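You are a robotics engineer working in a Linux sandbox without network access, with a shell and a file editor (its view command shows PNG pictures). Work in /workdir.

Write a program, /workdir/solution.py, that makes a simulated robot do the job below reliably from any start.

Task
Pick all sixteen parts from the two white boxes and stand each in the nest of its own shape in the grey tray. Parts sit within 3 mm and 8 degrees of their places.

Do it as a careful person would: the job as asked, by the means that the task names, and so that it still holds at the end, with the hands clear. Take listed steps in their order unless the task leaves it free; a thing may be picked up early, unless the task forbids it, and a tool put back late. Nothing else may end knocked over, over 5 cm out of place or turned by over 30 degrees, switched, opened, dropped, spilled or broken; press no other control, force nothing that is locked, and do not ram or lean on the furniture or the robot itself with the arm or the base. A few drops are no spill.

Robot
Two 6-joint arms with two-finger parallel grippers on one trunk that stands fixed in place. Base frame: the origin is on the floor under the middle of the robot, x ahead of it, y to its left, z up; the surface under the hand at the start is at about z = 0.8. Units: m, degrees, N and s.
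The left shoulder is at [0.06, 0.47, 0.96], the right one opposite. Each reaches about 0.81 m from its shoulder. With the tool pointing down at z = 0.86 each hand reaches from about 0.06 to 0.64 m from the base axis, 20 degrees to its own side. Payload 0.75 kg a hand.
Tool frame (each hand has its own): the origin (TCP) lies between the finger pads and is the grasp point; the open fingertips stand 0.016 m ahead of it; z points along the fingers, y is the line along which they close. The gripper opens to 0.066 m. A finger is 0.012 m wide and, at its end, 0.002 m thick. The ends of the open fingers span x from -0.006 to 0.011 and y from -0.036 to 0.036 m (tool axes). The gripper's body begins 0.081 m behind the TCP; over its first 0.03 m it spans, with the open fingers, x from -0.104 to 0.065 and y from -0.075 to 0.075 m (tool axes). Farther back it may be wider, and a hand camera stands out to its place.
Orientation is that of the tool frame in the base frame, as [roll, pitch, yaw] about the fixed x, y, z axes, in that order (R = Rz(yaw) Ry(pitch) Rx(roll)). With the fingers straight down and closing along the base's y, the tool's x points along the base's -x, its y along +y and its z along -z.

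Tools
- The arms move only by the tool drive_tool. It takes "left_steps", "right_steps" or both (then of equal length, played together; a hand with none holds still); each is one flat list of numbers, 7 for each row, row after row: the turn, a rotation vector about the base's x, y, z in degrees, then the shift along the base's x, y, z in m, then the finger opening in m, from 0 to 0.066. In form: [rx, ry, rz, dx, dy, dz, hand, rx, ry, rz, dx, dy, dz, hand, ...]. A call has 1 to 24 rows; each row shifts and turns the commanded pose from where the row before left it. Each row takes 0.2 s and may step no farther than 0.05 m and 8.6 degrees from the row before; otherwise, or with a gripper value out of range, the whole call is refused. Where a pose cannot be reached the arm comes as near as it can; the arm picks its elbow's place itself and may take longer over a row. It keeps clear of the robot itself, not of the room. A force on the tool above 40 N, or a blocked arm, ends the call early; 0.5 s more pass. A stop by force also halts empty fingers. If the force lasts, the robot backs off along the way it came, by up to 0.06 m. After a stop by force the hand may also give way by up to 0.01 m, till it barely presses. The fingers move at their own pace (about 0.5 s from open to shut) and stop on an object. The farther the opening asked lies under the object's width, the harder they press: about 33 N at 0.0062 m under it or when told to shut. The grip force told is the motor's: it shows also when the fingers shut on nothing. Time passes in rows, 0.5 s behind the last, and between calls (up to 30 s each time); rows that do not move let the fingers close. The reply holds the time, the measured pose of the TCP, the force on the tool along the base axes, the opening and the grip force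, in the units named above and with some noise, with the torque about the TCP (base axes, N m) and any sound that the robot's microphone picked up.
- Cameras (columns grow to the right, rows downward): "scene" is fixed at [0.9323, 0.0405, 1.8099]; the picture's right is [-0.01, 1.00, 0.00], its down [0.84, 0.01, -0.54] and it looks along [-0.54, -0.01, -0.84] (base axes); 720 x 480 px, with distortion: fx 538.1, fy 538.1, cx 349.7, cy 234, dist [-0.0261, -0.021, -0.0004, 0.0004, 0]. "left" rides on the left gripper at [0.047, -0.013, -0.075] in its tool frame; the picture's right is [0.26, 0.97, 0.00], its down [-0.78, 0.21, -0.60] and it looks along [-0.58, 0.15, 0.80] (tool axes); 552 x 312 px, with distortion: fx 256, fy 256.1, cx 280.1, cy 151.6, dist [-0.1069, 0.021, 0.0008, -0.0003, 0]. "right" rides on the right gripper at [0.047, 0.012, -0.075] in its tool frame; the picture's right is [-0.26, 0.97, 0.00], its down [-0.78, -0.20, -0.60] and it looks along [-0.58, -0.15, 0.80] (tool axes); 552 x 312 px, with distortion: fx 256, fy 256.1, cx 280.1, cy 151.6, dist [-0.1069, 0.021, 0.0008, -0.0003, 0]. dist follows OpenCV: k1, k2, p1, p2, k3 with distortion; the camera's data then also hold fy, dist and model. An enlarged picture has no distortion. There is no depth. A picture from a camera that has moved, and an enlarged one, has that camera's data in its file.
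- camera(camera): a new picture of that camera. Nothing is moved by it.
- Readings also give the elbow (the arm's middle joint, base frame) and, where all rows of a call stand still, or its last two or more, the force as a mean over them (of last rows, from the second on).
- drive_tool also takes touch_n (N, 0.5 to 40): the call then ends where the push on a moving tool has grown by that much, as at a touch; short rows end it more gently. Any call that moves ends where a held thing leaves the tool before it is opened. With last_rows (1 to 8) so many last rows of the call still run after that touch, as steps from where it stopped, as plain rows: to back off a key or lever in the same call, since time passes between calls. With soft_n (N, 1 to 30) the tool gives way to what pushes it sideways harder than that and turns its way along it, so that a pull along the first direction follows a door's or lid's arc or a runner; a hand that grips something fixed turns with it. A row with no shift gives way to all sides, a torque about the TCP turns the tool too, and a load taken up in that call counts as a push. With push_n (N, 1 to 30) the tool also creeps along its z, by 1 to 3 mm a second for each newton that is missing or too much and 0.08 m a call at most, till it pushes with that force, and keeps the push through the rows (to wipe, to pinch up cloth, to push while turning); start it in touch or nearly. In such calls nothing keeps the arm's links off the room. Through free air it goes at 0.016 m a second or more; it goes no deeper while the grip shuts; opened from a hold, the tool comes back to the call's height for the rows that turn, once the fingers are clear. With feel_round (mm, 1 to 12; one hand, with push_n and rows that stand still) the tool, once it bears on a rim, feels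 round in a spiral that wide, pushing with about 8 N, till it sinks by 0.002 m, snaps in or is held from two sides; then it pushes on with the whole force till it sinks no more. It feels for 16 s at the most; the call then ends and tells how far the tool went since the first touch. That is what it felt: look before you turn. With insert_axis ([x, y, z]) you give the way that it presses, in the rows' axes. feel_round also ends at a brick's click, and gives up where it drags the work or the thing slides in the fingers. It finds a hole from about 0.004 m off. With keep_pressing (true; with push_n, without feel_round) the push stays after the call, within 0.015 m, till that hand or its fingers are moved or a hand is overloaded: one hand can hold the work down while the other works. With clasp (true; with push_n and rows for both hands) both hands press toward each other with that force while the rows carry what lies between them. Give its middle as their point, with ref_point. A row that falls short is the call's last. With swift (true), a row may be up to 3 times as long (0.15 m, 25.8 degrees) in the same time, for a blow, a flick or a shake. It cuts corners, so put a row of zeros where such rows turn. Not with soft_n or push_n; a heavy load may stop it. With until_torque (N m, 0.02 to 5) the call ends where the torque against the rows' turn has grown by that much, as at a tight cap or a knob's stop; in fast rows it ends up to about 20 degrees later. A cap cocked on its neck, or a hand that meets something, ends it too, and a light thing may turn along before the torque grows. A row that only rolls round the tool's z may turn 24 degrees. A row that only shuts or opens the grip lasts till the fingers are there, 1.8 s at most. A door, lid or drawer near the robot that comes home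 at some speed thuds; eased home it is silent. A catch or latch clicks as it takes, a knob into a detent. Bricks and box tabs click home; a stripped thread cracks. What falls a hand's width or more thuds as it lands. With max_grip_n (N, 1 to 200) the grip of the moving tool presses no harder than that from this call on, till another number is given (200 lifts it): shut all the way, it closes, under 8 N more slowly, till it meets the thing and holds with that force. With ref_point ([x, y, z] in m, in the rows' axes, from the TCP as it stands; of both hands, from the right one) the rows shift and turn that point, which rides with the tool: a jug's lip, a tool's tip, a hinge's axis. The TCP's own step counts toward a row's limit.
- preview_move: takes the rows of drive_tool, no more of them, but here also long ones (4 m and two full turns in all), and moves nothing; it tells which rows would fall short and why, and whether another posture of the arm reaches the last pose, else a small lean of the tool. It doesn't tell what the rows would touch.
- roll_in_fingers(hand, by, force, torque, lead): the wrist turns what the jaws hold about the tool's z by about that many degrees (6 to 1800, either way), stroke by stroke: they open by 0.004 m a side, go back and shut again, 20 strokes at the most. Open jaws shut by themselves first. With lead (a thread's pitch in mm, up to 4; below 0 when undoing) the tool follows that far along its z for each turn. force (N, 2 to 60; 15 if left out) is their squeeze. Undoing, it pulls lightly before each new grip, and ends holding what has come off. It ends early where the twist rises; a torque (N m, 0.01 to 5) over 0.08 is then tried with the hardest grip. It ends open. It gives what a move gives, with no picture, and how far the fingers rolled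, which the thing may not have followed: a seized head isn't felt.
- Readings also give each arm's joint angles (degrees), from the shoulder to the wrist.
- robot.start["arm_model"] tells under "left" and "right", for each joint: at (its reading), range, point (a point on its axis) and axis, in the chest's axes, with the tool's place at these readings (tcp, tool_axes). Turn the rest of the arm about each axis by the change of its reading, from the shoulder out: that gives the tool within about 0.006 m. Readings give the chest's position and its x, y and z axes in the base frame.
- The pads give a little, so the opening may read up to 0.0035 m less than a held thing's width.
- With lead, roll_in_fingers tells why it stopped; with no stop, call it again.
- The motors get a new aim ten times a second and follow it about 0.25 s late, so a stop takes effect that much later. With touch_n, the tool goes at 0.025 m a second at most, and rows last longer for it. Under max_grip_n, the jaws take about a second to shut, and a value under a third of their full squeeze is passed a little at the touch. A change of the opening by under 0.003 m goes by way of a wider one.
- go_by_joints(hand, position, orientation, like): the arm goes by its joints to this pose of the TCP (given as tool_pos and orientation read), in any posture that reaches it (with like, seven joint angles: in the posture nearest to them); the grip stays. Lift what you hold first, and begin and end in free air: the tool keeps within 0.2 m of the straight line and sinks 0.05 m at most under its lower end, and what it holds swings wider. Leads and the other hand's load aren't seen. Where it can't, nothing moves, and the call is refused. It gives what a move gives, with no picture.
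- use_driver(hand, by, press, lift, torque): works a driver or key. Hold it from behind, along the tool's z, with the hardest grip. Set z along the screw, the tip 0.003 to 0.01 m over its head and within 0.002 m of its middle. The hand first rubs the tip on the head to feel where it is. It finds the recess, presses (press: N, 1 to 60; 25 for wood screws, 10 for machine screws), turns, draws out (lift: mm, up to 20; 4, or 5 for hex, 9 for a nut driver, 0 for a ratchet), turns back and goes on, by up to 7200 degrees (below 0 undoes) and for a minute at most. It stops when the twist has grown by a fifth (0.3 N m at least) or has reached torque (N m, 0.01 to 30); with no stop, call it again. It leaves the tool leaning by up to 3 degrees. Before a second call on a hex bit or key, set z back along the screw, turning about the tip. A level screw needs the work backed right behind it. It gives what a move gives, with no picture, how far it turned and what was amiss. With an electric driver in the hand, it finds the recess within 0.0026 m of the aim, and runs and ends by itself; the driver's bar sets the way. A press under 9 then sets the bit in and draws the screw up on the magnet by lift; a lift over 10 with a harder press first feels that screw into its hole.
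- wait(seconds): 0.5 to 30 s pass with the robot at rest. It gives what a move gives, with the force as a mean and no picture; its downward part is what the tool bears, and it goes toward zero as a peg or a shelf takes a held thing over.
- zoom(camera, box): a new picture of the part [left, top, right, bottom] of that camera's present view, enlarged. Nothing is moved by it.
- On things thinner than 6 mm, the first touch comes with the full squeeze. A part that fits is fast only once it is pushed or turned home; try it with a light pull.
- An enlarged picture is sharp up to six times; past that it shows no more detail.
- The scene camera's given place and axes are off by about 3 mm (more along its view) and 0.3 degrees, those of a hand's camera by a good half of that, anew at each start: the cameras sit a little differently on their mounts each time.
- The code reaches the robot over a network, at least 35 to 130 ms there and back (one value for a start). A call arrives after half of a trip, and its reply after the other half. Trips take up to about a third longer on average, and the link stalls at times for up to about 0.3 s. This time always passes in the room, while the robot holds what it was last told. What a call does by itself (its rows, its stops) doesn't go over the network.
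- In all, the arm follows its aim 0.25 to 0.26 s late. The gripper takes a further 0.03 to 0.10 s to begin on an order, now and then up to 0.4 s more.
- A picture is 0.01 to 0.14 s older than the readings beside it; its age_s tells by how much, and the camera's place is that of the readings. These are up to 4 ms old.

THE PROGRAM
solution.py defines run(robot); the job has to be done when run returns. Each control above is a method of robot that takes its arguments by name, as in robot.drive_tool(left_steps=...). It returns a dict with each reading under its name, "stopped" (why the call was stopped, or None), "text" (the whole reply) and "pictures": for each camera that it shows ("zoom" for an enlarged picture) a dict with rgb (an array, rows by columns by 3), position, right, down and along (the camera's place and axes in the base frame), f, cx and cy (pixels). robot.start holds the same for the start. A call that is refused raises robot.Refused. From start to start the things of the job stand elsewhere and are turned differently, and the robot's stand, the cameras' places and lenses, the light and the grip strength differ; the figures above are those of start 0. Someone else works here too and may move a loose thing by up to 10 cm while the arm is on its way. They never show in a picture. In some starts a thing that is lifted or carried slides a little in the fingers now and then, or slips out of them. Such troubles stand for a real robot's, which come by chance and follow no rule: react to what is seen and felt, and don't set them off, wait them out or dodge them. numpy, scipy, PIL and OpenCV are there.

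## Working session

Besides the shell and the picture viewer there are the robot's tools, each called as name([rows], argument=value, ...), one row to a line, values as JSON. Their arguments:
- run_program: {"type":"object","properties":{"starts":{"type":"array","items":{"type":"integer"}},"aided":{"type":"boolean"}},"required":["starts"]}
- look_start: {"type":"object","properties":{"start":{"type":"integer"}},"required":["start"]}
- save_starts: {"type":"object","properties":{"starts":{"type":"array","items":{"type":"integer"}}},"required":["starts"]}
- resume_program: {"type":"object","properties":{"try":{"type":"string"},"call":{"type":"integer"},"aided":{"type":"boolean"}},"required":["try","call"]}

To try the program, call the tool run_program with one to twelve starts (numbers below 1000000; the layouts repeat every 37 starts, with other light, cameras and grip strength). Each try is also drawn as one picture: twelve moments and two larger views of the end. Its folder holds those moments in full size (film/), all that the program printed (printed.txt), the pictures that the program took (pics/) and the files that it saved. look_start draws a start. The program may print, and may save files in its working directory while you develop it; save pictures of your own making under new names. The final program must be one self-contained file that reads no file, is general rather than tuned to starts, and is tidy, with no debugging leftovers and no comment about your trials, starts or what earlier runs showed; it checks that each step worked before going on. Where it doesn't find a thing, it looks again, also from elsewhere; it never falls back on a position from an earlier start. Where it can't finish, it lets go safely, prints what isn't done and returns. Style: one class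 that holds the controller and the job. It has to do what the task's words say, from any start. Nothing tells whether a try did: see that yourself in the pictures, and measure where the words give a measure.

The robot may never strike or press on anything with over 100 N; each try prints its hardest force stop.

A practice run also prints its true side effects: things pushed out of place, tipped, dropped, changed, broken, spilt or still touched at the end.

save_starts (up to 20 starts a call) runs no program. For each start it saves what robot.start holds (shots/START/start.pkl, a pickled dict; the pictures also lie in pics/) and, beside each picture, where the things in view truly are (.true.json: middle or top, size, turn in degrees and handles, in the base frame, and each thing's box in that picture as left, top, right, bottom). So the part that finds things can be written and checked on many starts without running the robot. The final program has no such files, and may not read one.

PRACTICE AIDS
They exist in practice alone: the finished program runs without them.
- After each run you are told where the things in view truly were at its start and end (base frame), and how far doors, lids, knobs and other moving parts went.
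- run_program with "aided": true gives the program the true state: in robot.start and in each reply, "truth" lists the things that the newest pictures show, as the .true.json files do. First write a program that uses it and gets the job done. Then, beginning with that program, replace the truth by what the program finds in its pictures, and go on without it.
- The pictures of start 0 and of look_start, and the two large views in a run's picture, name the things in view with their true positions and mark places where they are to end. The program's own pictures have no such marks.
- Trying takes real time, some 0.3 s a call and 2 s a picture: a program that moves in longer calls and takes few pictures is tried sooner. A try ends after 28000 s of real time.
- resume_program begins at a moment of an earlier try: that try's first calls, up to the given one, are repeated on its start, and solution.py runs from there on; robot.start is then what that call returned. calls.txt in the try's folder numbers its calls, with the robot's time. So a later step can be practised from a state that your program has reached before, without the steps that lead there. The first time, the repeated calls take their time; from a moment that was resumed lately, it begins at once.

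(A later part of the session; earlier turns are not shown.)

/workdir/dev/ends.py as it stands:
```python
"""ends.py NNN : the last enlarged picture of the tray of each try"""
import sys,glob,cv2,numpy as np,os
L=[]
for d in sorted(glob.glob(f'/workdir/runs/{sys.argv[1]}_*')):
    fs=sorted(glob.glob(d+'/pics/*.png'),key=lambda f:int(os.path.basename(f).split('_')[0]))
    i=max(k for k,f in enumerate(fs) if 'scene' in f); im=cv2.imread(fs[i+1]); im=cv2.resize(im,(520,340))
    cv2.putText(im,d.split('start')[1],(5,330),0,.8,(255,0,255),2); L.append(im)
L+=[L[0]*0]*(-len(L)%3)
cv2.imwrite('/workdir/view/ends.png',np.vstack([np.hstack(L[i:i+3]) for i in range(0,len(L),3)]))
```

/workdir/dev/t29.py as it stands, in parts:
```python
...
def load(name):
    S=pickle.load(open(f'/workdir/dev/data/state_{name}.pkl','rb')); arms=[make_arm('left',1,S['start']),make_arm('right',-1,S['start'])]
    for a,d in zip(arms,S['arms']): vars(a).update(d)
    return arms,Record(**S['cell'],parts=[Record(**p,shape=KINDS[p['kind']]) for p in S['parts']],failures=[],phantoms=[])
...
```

View /workdir/view/inc.png

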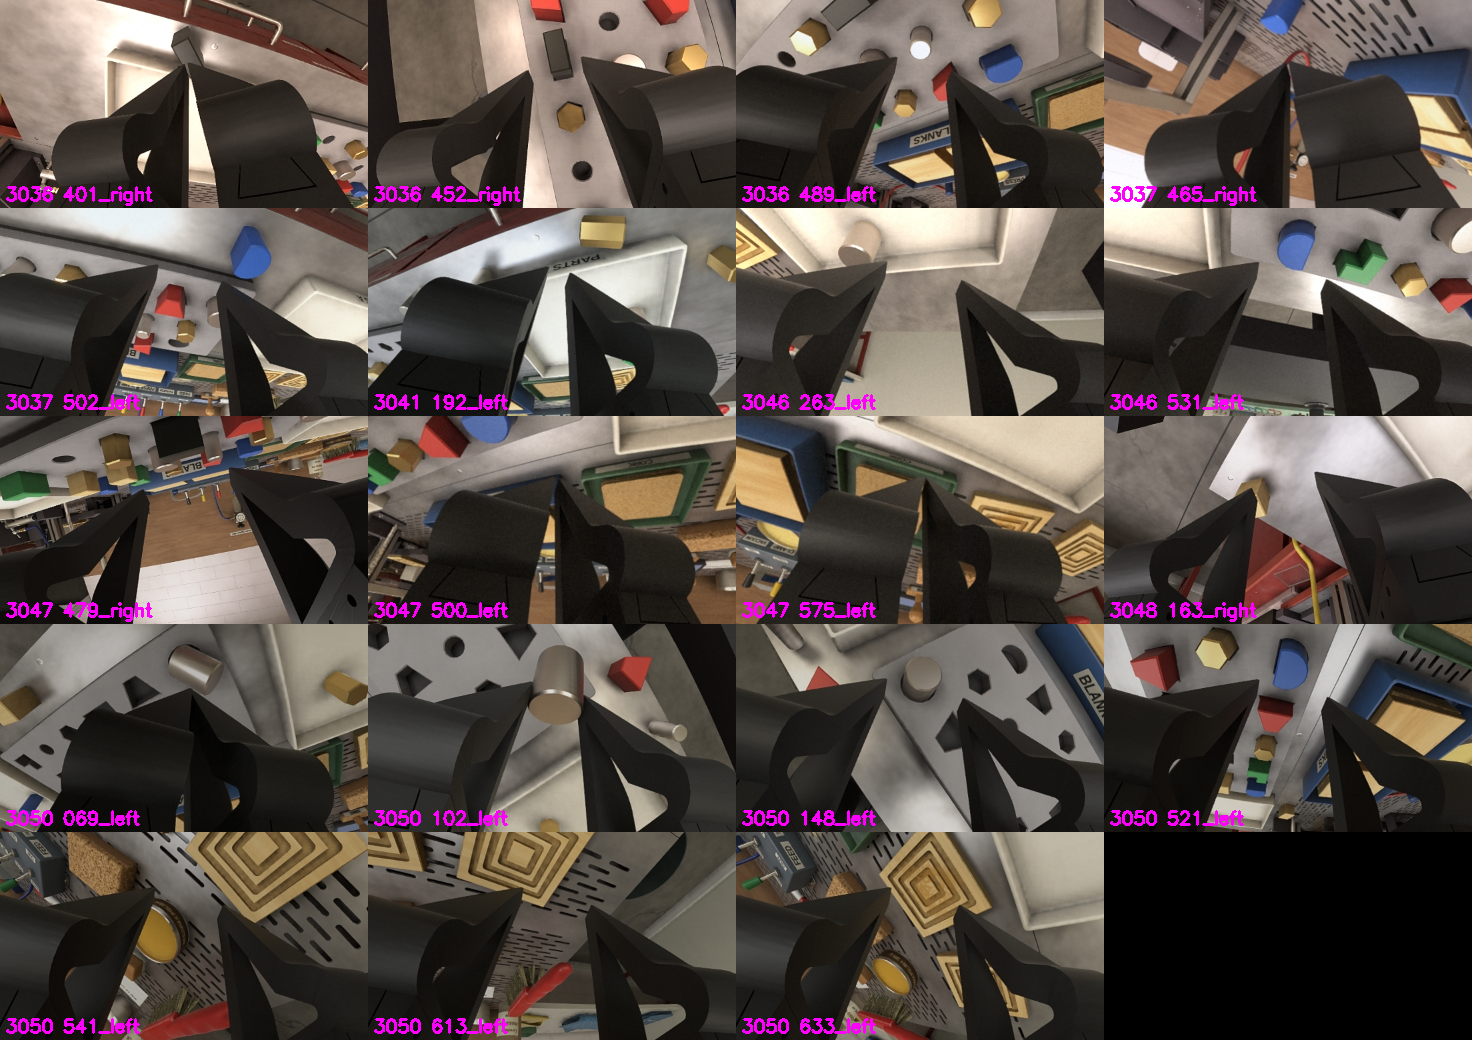

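run_program(starts=[3051,3055,3056,3057,3059,3061,3062,3063,3064,3065,3067,3070], aided=false)

```text
start 3051: the program ran to its end; ended at 796 s after 494 calls; force stops 0; side effects: none; picture: runs/037_start3051/film.png
truly, at the start (base frame, m): grey nest tray middle [0.422, -0.006, 0.811], turned -87.0 degrees; hex spacer middle [0.451, -0.362, 0.822], turned -144.0 degrees; hex spacer middle [0.469, 0.501, 0.818], turned -161.0 degrees; hex spacer middle [0.461, 0.318, 0.822], turned 19.0 degrees; round billet middle [0.35, 0.375, 0.823], turned 28.0 degrees; round billet middle [0.281, 0.418, 0.819], turned 23.0 degrees; guide pin middle [0.502, 0.29, 0.825], turned -66.0 degrees; guide pin middle [0.281, 0.254, 0.821], turned -39.0 degrees; square block middle [0.291, -0.123, 0.82], turned -21.0 degrees; square block middle [0.477, -0.432, 0.82], turned -73.0 degrees; corner stop middle [0.327, 0.516, 0.818], turned 86.0 degrees; corner stop middle [0.407, -0.478, 0.818], turned -165.0 degrees; clamp wedge middle [0.279, 0.195, 0.818], turned 7.0 degrees; clamp wedge middle [0.609, -0.172, 0.818], turned -107.0 degrees; feed cam middle [0.281, -0.2, 0.818], turned -150.0 degrees; feed cam middle [0.286, -0.378, 0.818], turned -40.0 degrees
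truly, at the end (base frame, m): grey nest tray middle [0.422, -0.006, 0.811], turned -87.0 degrees; hex spacer middle [0.367, -0.037, 0.826], turned -147.0 degrees; hex spacer middle [0.415, 0.107, 0.826], turned 123.0 degrees; hex spacer middle [0.478, -0.003, 0.826], turned 2.0 degrees; round billet middle [0.422, -0.007, 0.827], turned -17.0 degrees; round billet middle [0.358, 0.131, 0.827], turned -7.0 degrees; guide pin middle [0.371, -0.093, 0.829], turned -126.0 degrees; guide pin middle [0.419, 0.051, 0.829], turned -136.0 degrees; square block middle [0.428, -0.118, 0.828], turned -87.0 degrees; square block middle [0.425, -0.062, 0.828], turned -87.0 degrees; corner stop middle [0.479, -0.06, 0.826], turned -87.0 degrees; corner stop middle [0.377, -0.151, 0.826], turned -87.0 degrees; clamp wedge middle [0.361, 0.074, 0.826], turned 93.0 degrees; clamp wedge middle [0.476, 0.052, 0.826], turned -177.0 degrees; feed cam middle [0.485, -0.119, 0.826], turned -177.0 degrees; feed cam middle [0.476, 0.109, 0.826], turned -87.0 degrees
Looking again, because the left arm was stopped (stopped in row 9 (left hand): the held thing left the tool; the commanded pose is now the measured one).
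All sixteen parts stand in their nests.

start 3055: the program ran to its end; ended at 1130 s after 691 calls; force stops 0; side effects: none; picture: runs/037_start3055/film.png
truly, at the start (base frame, m): grey nest tray middle [0.571, -0.043, 0.811], turned -95.0 degrees; hex spacer middle [0.726, -0.23, 0.818], turned -53.0 degrees; hex spacer middle [0.427, 0.243, 0.818], turned 18.0 degrees; hex spacer middle [0.638, 0.422, 0.818], turned -120.0 degrees; round billet middle [0.553, 0.442, 0.819], turned 69.0 degrees; round billet middle [0.553, 0.242, 0.823], turned 72.0 degrees; guide pin middle [0.678, 0.302, 0.821], turned -101.0 degrees; guide pin middle [0.652, 0.205, 0.825], turned -11.0 degrees; square block middle [0.621, -0.556, 0.82], turned -124.0 degrees; square block middle [0.49, -0.495, 0.82], turned 121.0 degrees; corner stop middle [0.432, 0.07, 0.818], turned 115.0 degrees; corner stop middle [0.514, -0.286, 0.822], turned 127.0 degrees; clamp wedge middle [0.498, 0.241, 0.822], turned -167.0 degrees; clamp wedge middle [0.686, -0.488, 0.818], turned -156.0 degrees; feed cam middle [0.565, -0.482, 0.818], turned 18.0 degrees; feed cam middle [0.64, -0.4, 0.822], turned -58.0 degrees
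truly, at the end (base frame, m): grey nest tray middle [0.571, -0.043, 0.811], turned -95.0 degrees; hex spacer middle [0.626, -0.048, 0.826], turned -5.0 degrees; hex spacer middle [0.581, 0.068, 0.826], turned -65.0 degrees; hex spacer middle [0.512, -0.066, 0.826], turned -95.0 degrees; round billet middle [0.571, -0.044, 0.827], turned 129.0 degrees; round billet middle [0.528, 0.101, 0.827], turned 64.0 degrees; guide pin middle [0.576, 0.013, 0.829], turned -127.0 degrees; guide pin middle [0.507, -0.122, 0.829], turned 24.0 degrees; square block middle [0.566, -0.098, 0.828], turned -95.0 degrees; square block middle [0.562, -0.154, 0.828], turned 86.0 degrees; corner stop middle [0.62, -0.105, 0.826], turned -95.0 degrees; corner stop middle [0.505, -0.181, 0.826], turned -95.0 degrees; clamp wedge middle [0.631, 0.008, 0.826], turned 175.0 degrees; clamp wedge middle [0.521, 0.046, 0.826], turned 85.0 degrees; feed cam middle [0.617, -0.164, 0.826], turned 176.0 degrees; feed cam middle [0.641, 0.063, 0.826], turned -96.0 degrees
Looking again, because the corner stop is not where it was seen.
Looking again, because the guide pin has turned too far in the fingers.
Looking again, because the corner stop is not in the fingers.
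Looking again, because the fingers did not get round the clamp wedge.
All sixteen parts stand in their nests.

start 3056: the program ran to its end; ended at 934 s after 611 calls; force stops 0; side effects: none; picture: runs/037_start3056/film.png
truly, at the start (base frame, m): grey nest tray middle [0.46, 0.06, 0.811], turned -90.0 degrees; hex spacer middle [0.532, -0.402, 0.818], turned 134.0 degrees; hex spacer middle [0.388, 0.526, 0.818], turned 101.0 degrees; hex spacer middle [0.451, 0.373, 0.822], turned 7.0 degrees; round billet middle [0.401, 0.326, 0.823], turned 3.0 degrees; round billet middle [0.551, 0.527, 0.819], turned 65.0 degrees; guide pin middle [0.561, 0.257, 0.821], turned -11.0 degrees; guide pin middle [0.514, 0.316, 0.825], turned 89.0 degrees; square block middle [0.51, -0.262, 0.824], turned 63.0 degrees; square block middle [0.694, -0.175, 0.82], turned 75.0 degrees; corner stop middle [0.344, 0.161, 0.818], turned -1.0 degrees; corner stop middle [0.393, -0.306, 0.822], turned 175.0 degrees; clamp wedge middle [0.388, 0.384, 0.822], turned 176.0 degrees; clamp wedge middle [0.464, -0.292, 0.822], turned 0.0 degrees; feed cam middle [0.606, -0.117, 0.818], turned 88.0 degrees; feed cam middle [0.457, -0.4, 0.818], turned -132.0 degrees
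truly, at the end (base frame, m): grey nest tray middle [0.46, 0.06, 0.811], turned -90.0 degrees; hex spacer middle [0.517, 0.059, 0.826], turned -120.0 degrees; hex spacer middle [0.405, 0.032, 0.826], turned -30.0 degrees; hex spacer middle [0.459, 0.172, 0.826], turned -60.0 degrees; round billet middle [0.404, 0.2, 0.827], turned -20.0 degrees; round billet middle [0.461, 0.06, 0.827], turned 17.0 degrees; guide pin middle [0.405, -0.024, 0.829], turned 96.0 degrees; guide pin middle [0.46, 0.117, 0.829], turned 61.0 degrees; square block middle [0.46, -0.051, 0.828], turned 0.0 degrees; square block middle [0.46, 0.004, 0.828], turned -180.0 degrees; corner stop middle [0.513, 0.002, 0.826], turned -180.0 degrees; corner stop middle [0.406, -0.083, 0.826], turned -90.0 degrees; clamp wedge middle [0.402, 0.144, 0.826], turned 89.0 degrees; clamp wedge middle [0.516, 0.116, 0.826], turned -179.0 degrees; feed cam middle [0.521, 0.172, 0.826], turned -91.0 degrees; feed cam middle [0.516, -0.056, 0.826], turned -179.0 degrees
Looking again, because the left arm was stopped (stopped in row 13 (left hand): the held thing left the tool; the commanded pose is now the measured one).
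Looking again, because the left arm was stopped (stopped in row 8 (left hand): the held thing left the tool; the commanded pose is now the measured one).
Looking again, because the left arm was stopped (stopped in row 8 (left hand): the held thing left the tool; the commanded pose is now the measured one).
Looking again, because the right arm was stopped (stopped in row 1 (right hand): the held thing left the tool; the commanded pose is now the measured one).
Looking again, because the left arm was stopped (stopped in row 8 (left hand): the held thing left the tool; the commanded pose is now the measured one).
All sixteen parts stand in their nests.

start 3057: the program ran to its end; ended at 821 s after 517 calls; force stops 0; side effects: none; picture: runs/037_start3057/film.png
truly, at the start (base frame, m): grey nest tray middle [0.483, -0.097, 0.811], turned -91.0 degrees; hex spacer middle [0.387, -0.328, 0.822], turned -39.0 degrees; hex spacer middle [0.342, 0.185, 0.818], turned -19.0 degrees; hex spacer middle [0.553, 0.381, 0.818], turned 97.0 degrees; round billet middle [0.331, 0.285, 0.819], turned 59.0 degrees; round billet middle [0.351, 0.379, 0.819], turned -71.0 degrees; guide pin middle [0.549, 0.154, 0.825], turned 4.0 degrees; guide pin middle [0.457, 0.295, 0.825], turned 82.0 degrees; square block middle [0.33, -0.354, 0.82], turned -111.0 degrees; square block middle [0.493, -0.532, 0.82], turned 80.0 degrees; corner stop middle [0.448, 0.399, 0.818], turned 26.0 degrees; corner stop middle [0.386, -0.596, 0.818], turned -90.0 degrees; clamp wedge middle [0.395, 0.273, 0.822], turned -98.0 degrees; clamp wedge middle [0.604, -0.379, 0.813], turned 2.0 degrees; feed cam middle [0.605, -0.488, 0.818], turned -15.0 degrees; feed cam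 middle [0.4, -0.482, 0.822], turned -138.0 degrees
truly, at the end (base frame, m): grey nest tray middle [0.483, -0.097, 0.811], turned -91.0 degrees; hex spacer middle [0.428, -0.123, 0.826], turned -30.0 degrees; hex spacer middle [0.539, -0.097, 0.826], turned 0.0 degrees; hex spacer middle [0.485, 0.016, 0.826], turned 59.0 degrees; round billet middle [0.483, -0.096, 0.827], turned -149.0 degrees; round billet middle [0.429, 0.044, 0.827], turned -96.0 degrees; guide pin middle [0.426, -0.18, 0.829], turned 50.0 degrees; guide pin middle [0.484, -0.041, 0.829], turned 60.0 degrees; square block middle [0.482, -0.153, 0.828], turned -91.0 degrees; square block middle [0.482, -0.208, 0.828], turned 0.0 degrees; corner stop middle [0.536, -0.156, 0.826], turned 179.0 degrees; corner stop middle [0.428, -0.239, 0.826], turned -91.0 degrees; clamp wedge middle [0.428, -0.012, 0.826], turned 89.0 degrees; clamp wedge middle [0.539, -0.042, 0.826], turned 180.0 degrees; feed cam middle [0.545, 0.014, 0.826], turned -91.0 degrees; feed cam middle [0.539, -0.214, 0.826], turned -178.0 degrees
Looking again, because the hex spacer is not where it was seen.
All sixteen parts stand in their nests.

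start 3059: the program ran to its end; ended at 703 s after 490 calls; force stops 0; side effects: none; picture: runs/037_start3059/film.png
truly, at the start (base frame, m): grey nest tray middle [0.434, 0.017, 0.811], turned -89.0 degrees; hex spacer middle [0.322, -0.22, 0.818], turned -94.0 degrees; hex spacer middle [0.533, 0.313, 0.822], turned 17.0 degrees; hex spacer middle [0.332, 0.478, 0.818], turned -48.0 degrees; round billet middle [0.466, 0.482, 0.819], turned -87.0 degrees; round billet middle [0.387, 0.273, 0.823], turned 7.0 degrees; guide pin middle [0.329, 0.245, 0.821], turned -132.0 degrees; guide pin middle [0.401, 0.33, 0.825], turned 54.0 degrees; square block middle [0.608, -0.189, 0.82], turned -145.0 degrees; square block middle [0.539, -0.374, 0.824], turned 139.0 degrees; corner stop middle [0.332, 0.398, 0.818], turned 153.0 degrees; corner stop middle [0.358, -0.456, 0.818], turned 3.0 degrees; clamp wedge middle [0.436, 0.403, 0.822], turned -48.0 degrees; clamp wedge middle [0.386, -0.228, 0.822], turned -127.0 degrees; feed cam middle [0.445, -0.506, 0.818], turned -141.0 degrees; feed cam middle [0.411, -0.367, 0.822], turned -16.0 degrees
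truly, at the end (base frame, m): grey nest tray middle [0.48, 0.001, 0.811], turned -92.0 degrees; hex spacer middle [0.423, -0.025, 0.826], turned -92.0 degrees; hex spacer middle [0.536, -0.002, 0.826], turned -2.0 degrees; hex spacer middle [0.484, 0.112, 0.826], turned -122.0 degrees; round billet middle [0.429, 0.142, 0.827], turned -138.0 degrees; round billet middle [0.48, 0.0, 0.827], turned -45.0 degrees; guide pin middle [0.482, 0.057, 0.829], turned -141.0 degrees; guide pin middle [0.421, -0.081, 0.829], turned 9.0 degrees; square block middle [0.479, -0.055, 0.828], turned -92.0 degrees; square block middle [0.476, -0.111, 0.828], turned 88.0 degrees; corner stop middle [0.531, -0.059, 0.826], turned 178.0 degrees; corner stop middle [0.422, -0.14, 0.826], turned -92.0 degrees; clamp wedge middle [0.425, 0.086, 0.826], turned 88.0 degrees; clamp wedge middle [0.538, 0.053, 0.826], turned 178.0 degrees; feed cam middle [0.531, -0.117, 0.826], turned 178.0 degrees; feed cam middle [0.544, 0.111, 0.826], turned -93.0 degrees
Looking again, because the tray has moved.
All sixteen parts stand in their nests.

start 3061: the program ran to its end; ended at 1156 s after 687 calls; force stops 0; side effects: none; picture: runs/037_start3061/film.png
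truly, at the start (base frame, m): grey nest tray middle [0.522, 0.001, 0.811], turned -93.0 degrees; hex spacer middle [0.422, -0.218, 0.822], turned 6.0 degrees; hex spacer middle [0.485, 0.512, 0.818], turned -82.0 degrees; hex spacer middle [0.543, 0.271, 0.822], turned 166.0 degrees; round billet middle [0.609, 0.508, 0.819], turned 79.0 degrees; round billet middle [0.376, 0.387, 0.819], turned -108.0 degrees; guide pin middle [0.513, 0.207, 0.821], turned -10.0 degrees; guide pin middle [0.373, 0.323, 0.821], turned 85.0 degrees; square block middle [0.437, -0.299, 0.824], turned 114.0 degrees; square block middle [0.58, -0.267, 0.824], turned 67.0 degrees; corner stop middle [0.411, 0.49, 0.818], turned -52.0 degrees; corner stop middle [0.421, -0.46, 0.818], turned 137.0 degrees; clamp wedge middle [0.477, 0.251, 0.822], turned -79.0 degrees; clamp wedge middle [0.606, -0.475, 0.818], turned -140.0 degrees; feed cam middle [0.659, -0.233, 0.818], turned -108.0 degrees; feed cam middle [0.385, -0.076, 0.818], turned -178.0 degrees
truly, at the end (base frame, m): grey nest tray middle [0.522, 0.001, 0.811], turned -93.0 degrees; hex spacer middle [0.578, -0.002, 0.826], turned 119.0 degrees; hex spacer middle [0.464, -0.024, 0.826], turned -94.0 degrees; hex spacer middle [0.527, 0.113, 0.826], turned 117.0 degrees; round billet middle [0.473, 0.144, 0.827], turned 40.0 degrees; round billet middle [0.523, 0.001, 0.827], turned -175.0 degrees; guide pin middle [0.462, -0.08, 0.829], turned -135.0 degrees; guide pin middle [0.525, 0.056, 0.829], turned 69.0 degrees; square block middle [0.516, -0.111, 0.828], turned 87.0 degrees; square block middle [0.52, -0.054, 0.828], turned 177.0 degrees; corner stop middle [0.573, -0.06, 0.826], turned 177.0 degrees; corner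 stop middle [0.461, -0.139, 0.826], turned -93.0 degrees; clamp wedge middle [0.47, 0.087, 0.826], turned 87.0 degrees; clamp wedge middle [0.581, 0.052, 0.826], turned 177.0 degrees; feed cam middle [0.588, 0.109, 0.826], turned -93.0 degrees; feed cam middle [0.572, -0.118, 0.826], turned 177.0 degrees
Looking again, because the way to the pusher head is blocked.
Looking again, because the pusher head is not where it was seen.
Looking again, because the way to the pusher head is blocked.
Looking again, because the pusher head is not where it was seen.
All sixteen parts stand in their nests.

start 3062: the program ran to its end; ended at 640 s after 460 calls; force stops 0; side effects: none; picture: runs/037_start3062/film.png
truly, at the start (base frame, m): grey nest tray middle [0.38, 0.024, 0.811], turned -88.0 degrees; hex spacer middle [0.232, -0.24, 0.818], turned -156.0 degrees; hex spacer middle [0.225, 0.386, 0.818], turned 105.0 degrees; hex spacer middle [0.338, 0.25, 0.822], turned 39.0 degrees; round billet middle [0.299, 0.481, 0.819], turned 135.0 degrees; round billet middle [0.433, 0.375, 0.823], turned 156.0 degrees; guide pin middle [0.344, 0.34, 0.825], turned 157.0 degrees; guide pin middle [0.43, 0.484, 0.821], turned 176.0 degrees; square block middle [0.472, -0.423, 0.82], turned -132.0 degrees; square block middle [0.249, -0.028, 0.82], turned 95.0 degrees; corner stop middle [0.438, 0.253, 0.822], turned -25.0 degrees; corner stop middle [0.394, -0.489, 0.818], turned 139.0 degrees; clamp wedge middle [0.238, 0.132, 0.818], turned -149.0 degrees; clamp wedge middle [0.298, -0.472, 0.818], turned 137.0 degrees; feed cam middle [0.29, -0.261, 0.822], turned 11.0 degrees; feed cam middle [0.251, -0.142, 0.818], turned -180.0 degrees
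truly, at the end (base frame, m): grey nest tray middle [0.38, 0.024, 0.811], turned -88.0 degrees; hex spacer middle [0.437, 0.027, 0.826], turned -117.0 degrees; hex spacer middle [0.375, 0.136, 0.826], turned 62.0 degrees; hex spacer middle [0.326, -0.006, 0.826], turned 33.0 degrees; round billet middle [0.381, 0.024, 0.827], turned 75.0 degrees; round billet middle [0.318, 0.161, 0.827], turned 131.0 degrees; guide pin middle [0.328, -0.062, 0.829], turned 129.0 degrees; guide pin middle [0.377, 0.08, 0.829], turned 117.0 degrees; square block middle [0.385, -0.088, 0.828], turned -178.0 degrees; square block middle [0.382, -0.031, 0.828], turned 92.0 degrees; corner stop middle [0.436, -0.033, 0.826], turned -178.0 degrees; corner stop middle [0.332, -0.121, 0.826], turned -88.0 degrees; clamp wedge middle [0.319, 0.105, 0.826], turned 93.0 degrees; clamp wedge middle [0.434, 0.082, 0.826], turned -178.0 degrees; feed cam middle [0.436, 0.139, 0.826], turned -91.0 degrees; feed cam middle [0.441, -0.09, 0.826], turned -176.0 degrees
Looking again, because the hex spacer is not where it was seen.
All sixteen parts stand in their nests.

start 3063: the program ran to its end; ended at 620 s after 421 calls; force stops 0; side effects: none; picture: runs/037_start3063/film.png
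truly, at the start (base frame, m): grey nest tray middle [0.46, -0.04, 0.811], turned -90.0 degrees; hex spacer middle [0.397, -0.505, 0.818], turned 168.0 degrees; hex spacer middle [0.376, 0.279, 0.822], turned -27.0 degrees; hex spacer middle [0.33, 0.121, 0.818], turned -138.0 degrees; round billet middle [0.554, 0.428, 0.819], turned -113.0 degrees; round billet middle [0.523, 0.319, 0.823], turned -106.0 degrees; guide pin middle [0.342, 0.039, 0.821], turned -140.0 degrees; guide pin middle [0.329, 0.311, 0.821], turned -82.0 degrees; square block middle [0.491, -0.368, 0.824], turned -76.0 degrees; square block middle [0.337, -0.224, 0.82], turned -22.0 degrees; corner stop middle [0.508, 0.195, 0.822], turned -112.0 degrees; corner stop middle [0.461, -0.297, 0.822], turned -131.0 degrees; clamp wedge middle [0.43, 0.328, 0.822], turned -148.0 degrees; clamp wedge middle [0.619, -0.211, 0.818], turned 145.0 degrees; feed cam middle [0.474, -0.483, 0.818], turned 172.0 degrees; feed cam middle [0.336, -0.134, 0.818], turned -102.0 degrees
truly, at the end (base frame, m): grey nest tray middle [0.46, -0.04, 0.811], turned -90.0 degrees; hex spacer middle [0.404, -0.069, 0.826], turned -150.0 degrees; hex spacer middle [0.516, -0.04, 0.826], turned 120.0 degrees; hex spacer middle [0.461, 0.072, 0.826], turned -121.0 degrees; round billet middle [0.404, 0.1, 0.827], turned -150.0 degrees; round billet middle [0.46, -0.04, 0.827], turned -144.0 degrees; guide pin middle [0.404, -0.123, 0.829], turned -159.0 degrees; guide pin middle [0.46, 0.015, 0.829], turned -99.0 degrees; square block middle [0.46, -0.151, 0.828], turned -90.0 degrees; square block middle [0.459, -0.096, 0.828], turned -90.0 degrees; corner stop middle [0.513, -0.098, 0.826], turned -180.0 degrees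; corner stop middle [0.406, -0.183, 0.826], turned -90.0 degrees; clamp wedge middle [0.404, 0.043, 0.826], turned 90.0 degrees; clamp wedge middle [0.517, 0.016, 0.826], turned 180.0 degrees; feed cam middle [0.52, 0.072, 0.826], turned -90.0 degrees; feed cam middle [0.515, -0.157, 0.826], turned -179.0 degrees
All sixteen parts stand in their nests.

start 3064: the program ran to its end; ended at 1056 s after 640 calls; force stops 0; side effects: none; picture: runs/037_start3064/film.png
truly, at the start (base frame, m): grey nest tray middle [0.36, -0.04, 0.811], turned -90.0 degrees; hex spacer middle [0.232, -0.216, 0.818], turned 129.0 degrees; hex spacer middle [0.225, 0.274, 0.818], turned -173.0 degrees; hex spacer middle [0.418, 0.209, 0.822], turned -51.0 degrees; round billet middle [0.298, 0.327, 0.823], turned -22.0 degrees; round billet middle [0.427, 0.316, 0.823], turned 54.0 degrees; guide pin middle [0.358, 0.439, 0.821], turned 65.0 degrees; guide pin middle [0.273, 0.23, 0.825], turned 57.0 degrees; square block middle [0.432, -0.512, 0.82], turned 12.0 degrees; square block middle [0.628, -0.232, 0.82], turned -28.0 degrees; corner stop middle [0.441, 0.431, 0.818], turned 43.0 degrees; corner stop middle [0.34, -0.357, 0.822], turned 37.0 degrees; clamp wedge middle [0.339, 0.203, 0.822], turned 36.0 degrees; clamp wedge middle [0.313, -0.287, 0.822], turned 166.0 degrees; feed cam middle [0.24, -0.443, 0.818], turned 100.0 degrees; feed cam middle [0.501, -0.443, 0.818], turned 163.0 degrees
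truly, at the end (base frame, m): grey nest tray middle [0.36, -0.04, 0.811], turned -90.0 degrees; hex spacer middle [0.305, -0.068, 0.826], turned 90.0 degrees; hex spacer middle [0.416, -0.04, 0.826], turned 120.0 degrees; hex spacer middle [0.36, 0.071, 0.826], turned -59.0 degrees; round billet middle [0.304, 0.099, 0.827], turned -50.0 degrees; round billet middle [0.36, -0.041, 0.827], turned 23.0 degrees; guide pin middle [0.304, -0.125, 0.829], turned -24.0 degrees; guide pin middle [0.36, 0.015, 0.829], turned -5.0 degrees; square block middle [0.36, -0.096, 0.828], turned -180.0 degrees; square block middle [0.359, -0.153, 0.828], turned 179.0 degrees; corner stop middle [0.414, -0.099, 0.826], turned -179.0 degrees; corner stop middle [0.306, -0.183, 0.826], turned -90.0 degrees; clamp wedge middle [0.303, 0.044, 0.826], turned 90.0 degrees; clamp wedge middle [0.417, 0.016, 0.826], turned -180.0 degrees; feed cam middle [0.415, -0.157, 0.826], turned 179.0 degrees; feed cam middle [0.42, 0.071, 0.826], turned -90.0 degrees
Looking again, because the square block is not where it was seen.
Looking again, because the guide pin is not where it was seen.
All sixteen parts stand in their nests.

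start 3065: the program ran to its end; ended at 777 s after 509 calls; force stops 0; side effects: none; picture: runs/037_start3065/film.png
truly, at the start (base frame, m): grey nest tray middle [0.531, -0.09, 0.811], turned -90.0 degrees; hex spacer middle [0.376, -0.439, 0.818], turned 115.0 degrees; hex spacer middle [0.394, 0.115, 0.818], turned 176.0 degrees; hex spacer middle [0.391, 0.058, 0.818], turned -57.0 degrees; round billet middle [0.387, 0.316, 0.819], turned 107.0 degrees; round billet middle [0.564, 0.148, 0.823], turned -104.0 degrees; guide pin middle [0.626, 0.224, 0.821], turned 159.0 degrees; guide pin middle [0.484, 0.11, 0.821], turned -55.0 degrees; square block middle [0.584, -0.552, 0.82], turned -23.0 degrees; square block middle [0.573, -0.323, 0.824], turned -32.0 degrees; corner stop middle [0.537, 0.384, 0.818], turned 153.0 degrees; corner stop middle [0.515, -0.591, 0.818], turned -59.0 degrees; clamp wedge middle [0.59, 0.375, 0.818], turned 72.0 degrees; clamp wedge middle [0.428, -0.334, 0.822], turned -179.0 degrees; feed cam middle [0.403, -0.206, 0.818], turned 151.0 degrees; feed cam middle [0.568, -0.481, 0.822], turned 161.0 degrees
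truly, at the end (base frame, m): grey nest tray middle [0.531, -0.09, 0.811], turned -90.0 degrees; hex spacer middle [0.475, -0.118, 0.826], turned 150.0 degrees; hex spacer middle [0.588, -0.089, 0.826], turned -180.0 degrees; hex spacer middle [0.531, 0.022, 0.826], turned -61.0 degrees; round billet middle [0.531, -0.089, 0.827], turned 48.0 degrees; round billet middle [0.475, 0.05, 0.827], turned -79.0 degrees; guide pin middle [0.475, -0.174, 0.829], turned 88.0 degrees; guide pin middle [0.532, -0.034, 0.829], turned -27.0 degrees; square block middle [0.532, -0.201, 0.828], turned 0.0 degrees; square block middle [0.532, -0.145, 0.828], turned -90.0 degrees; corner stop middle [0.585, -0.148, 0.826], turned -180.0 degrees; corner stop middle [0.478, -0.232, 0.826], turned -90.0 degrees; clamp wedge middle [0.588, -0.035, 0.826], turned -180.0 degrees; clamp wedge middle [0.475, -0.005, 0.826], turned 90.0 degrees; feed cam middle [0.588, -0.206, 0.826], turned 180.0 degrees; feed cam middle [0.592, 0.022, 0.826], turned -90.0 degrees
Looking again, because the corner stop is not where it was seen.
All sixteen parts stand in their nests.

start 3067: the program ran to its end; ended at 693 s after 500 calls; force stops 0; side effects: none; picture: runs/037_start3067/film.png
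truly, at the start (base frame, m): grey nest tray middle [0.428, -0.089, 0.811], turned -90.0 degrees; hex spacer middle [0.468, -0.463, 0.822], turned -104.0 degrees; hex spacer middle [0.296, 0.024, 0.818], turned 58.0 degrees; hex spacer middle [0.281, 0.218, 0.818], turned -144.0 degrees; round billet middle [0.345, 0.386, 0.819], turned -79.0 degrees; round billet middle [0.413, 0.416, 0.819], turned 121.0 degrees; guide pin middle [0.482, 0.389, 0.821], turned -9.0 degrees; guide pin middle [0.394, 0.288, 0.825], turned -90.0 degrees; square block middle [0.4, -0.555, 0.82], turned 92.0 degrees; square block middle [0.33, -0.352, 0.824], turned -122.0 degrees; corner stop middle [0.465, 0.159, 0.822], turned 81.0 degrees; corner stop middle [0.409, -0.39, 0.822], turned -37.0 degrees; clamp wedge middle [0.475, 0.266, 0.822], turned 67.0 degrees; clamp wedge middle [0.438, -0.318, 0.822], turned -173.0 degrees; feed cam middle [0.589, -0.293, 0.818], turned -90.0 degrees; feed cam middle [0.538, -0.372, 0.818], turned -43.0 degrees
truly, at the end (base frame, m): grey nest tray middle [0.428, -0.089, 0.811], turned -90.0 degrees; hex spacer middle [0.484, -0.09, 0.826], turned -60.0 degrees; hex spacer middle [0.372, -0.116, 0.826], turned 30.0 degrees; hex spacer middle [0.429, 0.023, 0.826], turned 180.0 degrees; round billet middle [0.429, -0.089, 0.827], turned 26.0 degrees; round billet middle [0.373, 0.05, 0.827], turned 64.0 degrees; guide pin middle [0.373, -0.173, 0.829], turned 21.0 degrees; guide pin middle [0.429, -0.033, 0.829], turned -124.0 degrees; square block middle [0.428, -0.2, 0.828], turned 90.0 degrees; square block middle [0.428, -0.145, 0.828], turned -90.0 degrees; corner stop middle [0.481, -0.148, 0.826], turned 180.0 degrees; corner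 stop middle [0.374, -0.232, 0.826], turned -90.0 degrees; clamp wedge middle [0.372, -0.005, 0.826], turned 90.0 degrees; clamp wedge middle [0.485, -0.034, 0.826], turned 180.0 degrees; feed cam middle [0.485, -0.205, 0.826], turned -179.0 degrees; feed cam middle [0.49, 0.023, 0.826], turned -90.0 degrees
Looking again, because the square block is not where it was seen.
All sixteen parts stand in their nests.

start 3070: the program ran to its end; ended at 641 s after 463 calls; force stops 0; side effects: none; picture: runs/037_start3070/film.png
truly, at the start (base frame, m): grey nest tray middle [0.497, -0.052, 0.811], turned -85.0 degrees; hex spacer middle [0.381, -0.284, 0.818], turned 156.0 degrees; hex spacer middle [0.582, 0.206, 0.822], turned 87.0 degrees; hex spacer middle [0.491, 0.264, 0.822], turned 67.0 degrees; round billet middle [0.374, 0.349, 0.819], turned 88.0 degrees; round billet middle [0.428, 0.448, 0.819], turned 144.0 degrees; guide pin middle [0.597, 0.467, 0.821], turned 4.0 degrees; guide pin middle [0.491, 0.156, 0.821], turned -57.0 degrees; square block middle [0.558, -0.367, 0.824], turned -159.0 degrees; square block middle [0.48, -0.371, 0.824], turned -3.0 degrees; corner stop middle [0.498, 0.451, 0.818], turned 45.0 degrees; corner stop middle [0.547, -0.513, 0.818], turned 168.0 degrees; clamp wedge middle [0.38, 0.23, 0.818], turned 72.0 degrees; clamp wedge middle [0.417, -0.541, 0.818], turned 35.0 degrees; feed cam middle [0.574, -0.411, 0.822], turned 4.0 degrees; feed cam middle [0.678, -0.291, 0.818], turned -38.0 degrees
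truly, at the end (base frame, m): grey nest tray middle [0.497, -0.052, 0.811], turned -85.0 degrees; hex spacer middle [0.443, -0.085, 0.826], turned -145.0 degrees; hex spacer middle [0.552, -0.048, 0.826], turned 4.0 degrees; hex spacer middle [0.487, 0.06, 0.826], turned 65.0 degrees; round billet middle [0.497, -0.052, 0.827], turned 29.0 degrees; round billet middle [0.428, 0.083, 0.827], turned 106.0 degrees; guide pin middle [0.492, 0.003, 0.829], turned -44.0 degrees; guide pin middle [0.449, -0.14, 0.829], turned -37.0 degrees; square block middle [0.502, -0.108, 0.828], turned -85.0 degrees; square block middle [0.507, -0.163, 0.828], turned 5.0 degrees; corner stop middle [0.555, -0.107, 0.826], turned -175.0 degrees; corner stop middle [0.457, -0.198, 0.826], turned -85.0 degrees; clamp wedge middle [0.549, 0.007, 0.826], turned -175.0 degrees; clamp wedge middle [0.434, 0.026, 0.826], turned 95.0 degrees; feed cam middle [0.563, -0.164, 0.826], turned -176.0 degrees; feed cam middle [0.547, 0.065, 0.826], turned -87.0 degrees
All sixteen parts stand in their nests.
```

```bash
cd /workdir && OMP_NUM_THREADS=1 python3 dev/ends.py 037 && python3 - <<'E'
import cv2,numpy as np,glob,os,json
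L=[]
for s,pts in ((3051,[(0.479,-0.06),(0.377,-0.151)]),(3055,[(0.62,-0.105),(0.505,-0.181)])):
    d=f'/workdir/runs/037_start{s}/'
    fs=sorted(glob.glob(d+'pics/*.png'),key=lambda f:int(os.path.basename(f).split('_')[0]))
    i=max(k for k,f in enumerate(fs) if 'scene' in f); f=fs[i+1]; im=cv2.imread(f); j=json.load(open(f[:-4]+'.json'))
    for p in pts:
        q=np.array([j['right'],j['down'],j['along']])@(np.r_[p,0.833]-j['position']); u=q[:2]/q[2]*j['f']+(j['cx'],j['cy']); r=int(0.032/q[2]*j['f'])
        c=cv2.getRectSubPix(im,(2*r,2*r),tuple(map(float,u))); c=cv2.resize(c,(400,400),interpolation=cv2.INTER_CUBIC); cv2.putText(c,f'{s} {p}',(5,20),0,.6,(255,0,255),2); L.append(c)
cv2.imwrite('/workdir/view/flip.png',np.hstack(L))
E
python3 - <<'E'
import json,glob
f=sorted(glob.glob('/workdir/shots/*/pics/*scene.true.json'))[0]
j=json.load(open(f)); print(str(j)[:900])
E
```

```text
{'time_s': 0.0, 'things': [{'name': 'grey nest tray', 'centre': [0.41, -0.04, 0.811], 'size': [0.344, 0.176, 0.022], 'yaw': -90.0, 'tilt': 0, 'foot_top_z': [0.8, 0.822], 'box': [224, 243, 398, 324]}, {'name': 'hex spacer', 'centre': [0.445, -0.432, 0.822], 'size': [0.026, 0.023, 0.036], 'yaw': 63.0, 'tilt': 0, 'foot_top_z': [0.804, 0.84], 'box': [112, 283, 130, 302]}, {'name': 'hex spacer', 'centre': [0.501, 0.157, 0.818], 'size': [0.026, 0.023, 0.036], 'yaw': 1.0, 'tilt': 0, 'foot_top_z': [0.8, 0.836], 'box': [403, 313, 417, 332]}, {'name': 'hex spacer', 'centre': [0.283, 0.022, 0.818], 'size': [0.026, 0.023, 0.036], 'yaw': 132.0, 'tilt': 0, 'foot_top_z': [0.8, 0.836], 'box': [338, 221, 349, 239]}, {'name': 'round billet', 'centre': [0.322, 0.417, 0.819], 'size': [0.03, 0.03, 0.038], 'yaw': -37.0, 'tilt': 0, 'foot_top_z': [0.8, 0.838], 'box': [517, 237, 535, 257]}, {'name': 'round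 bille
```

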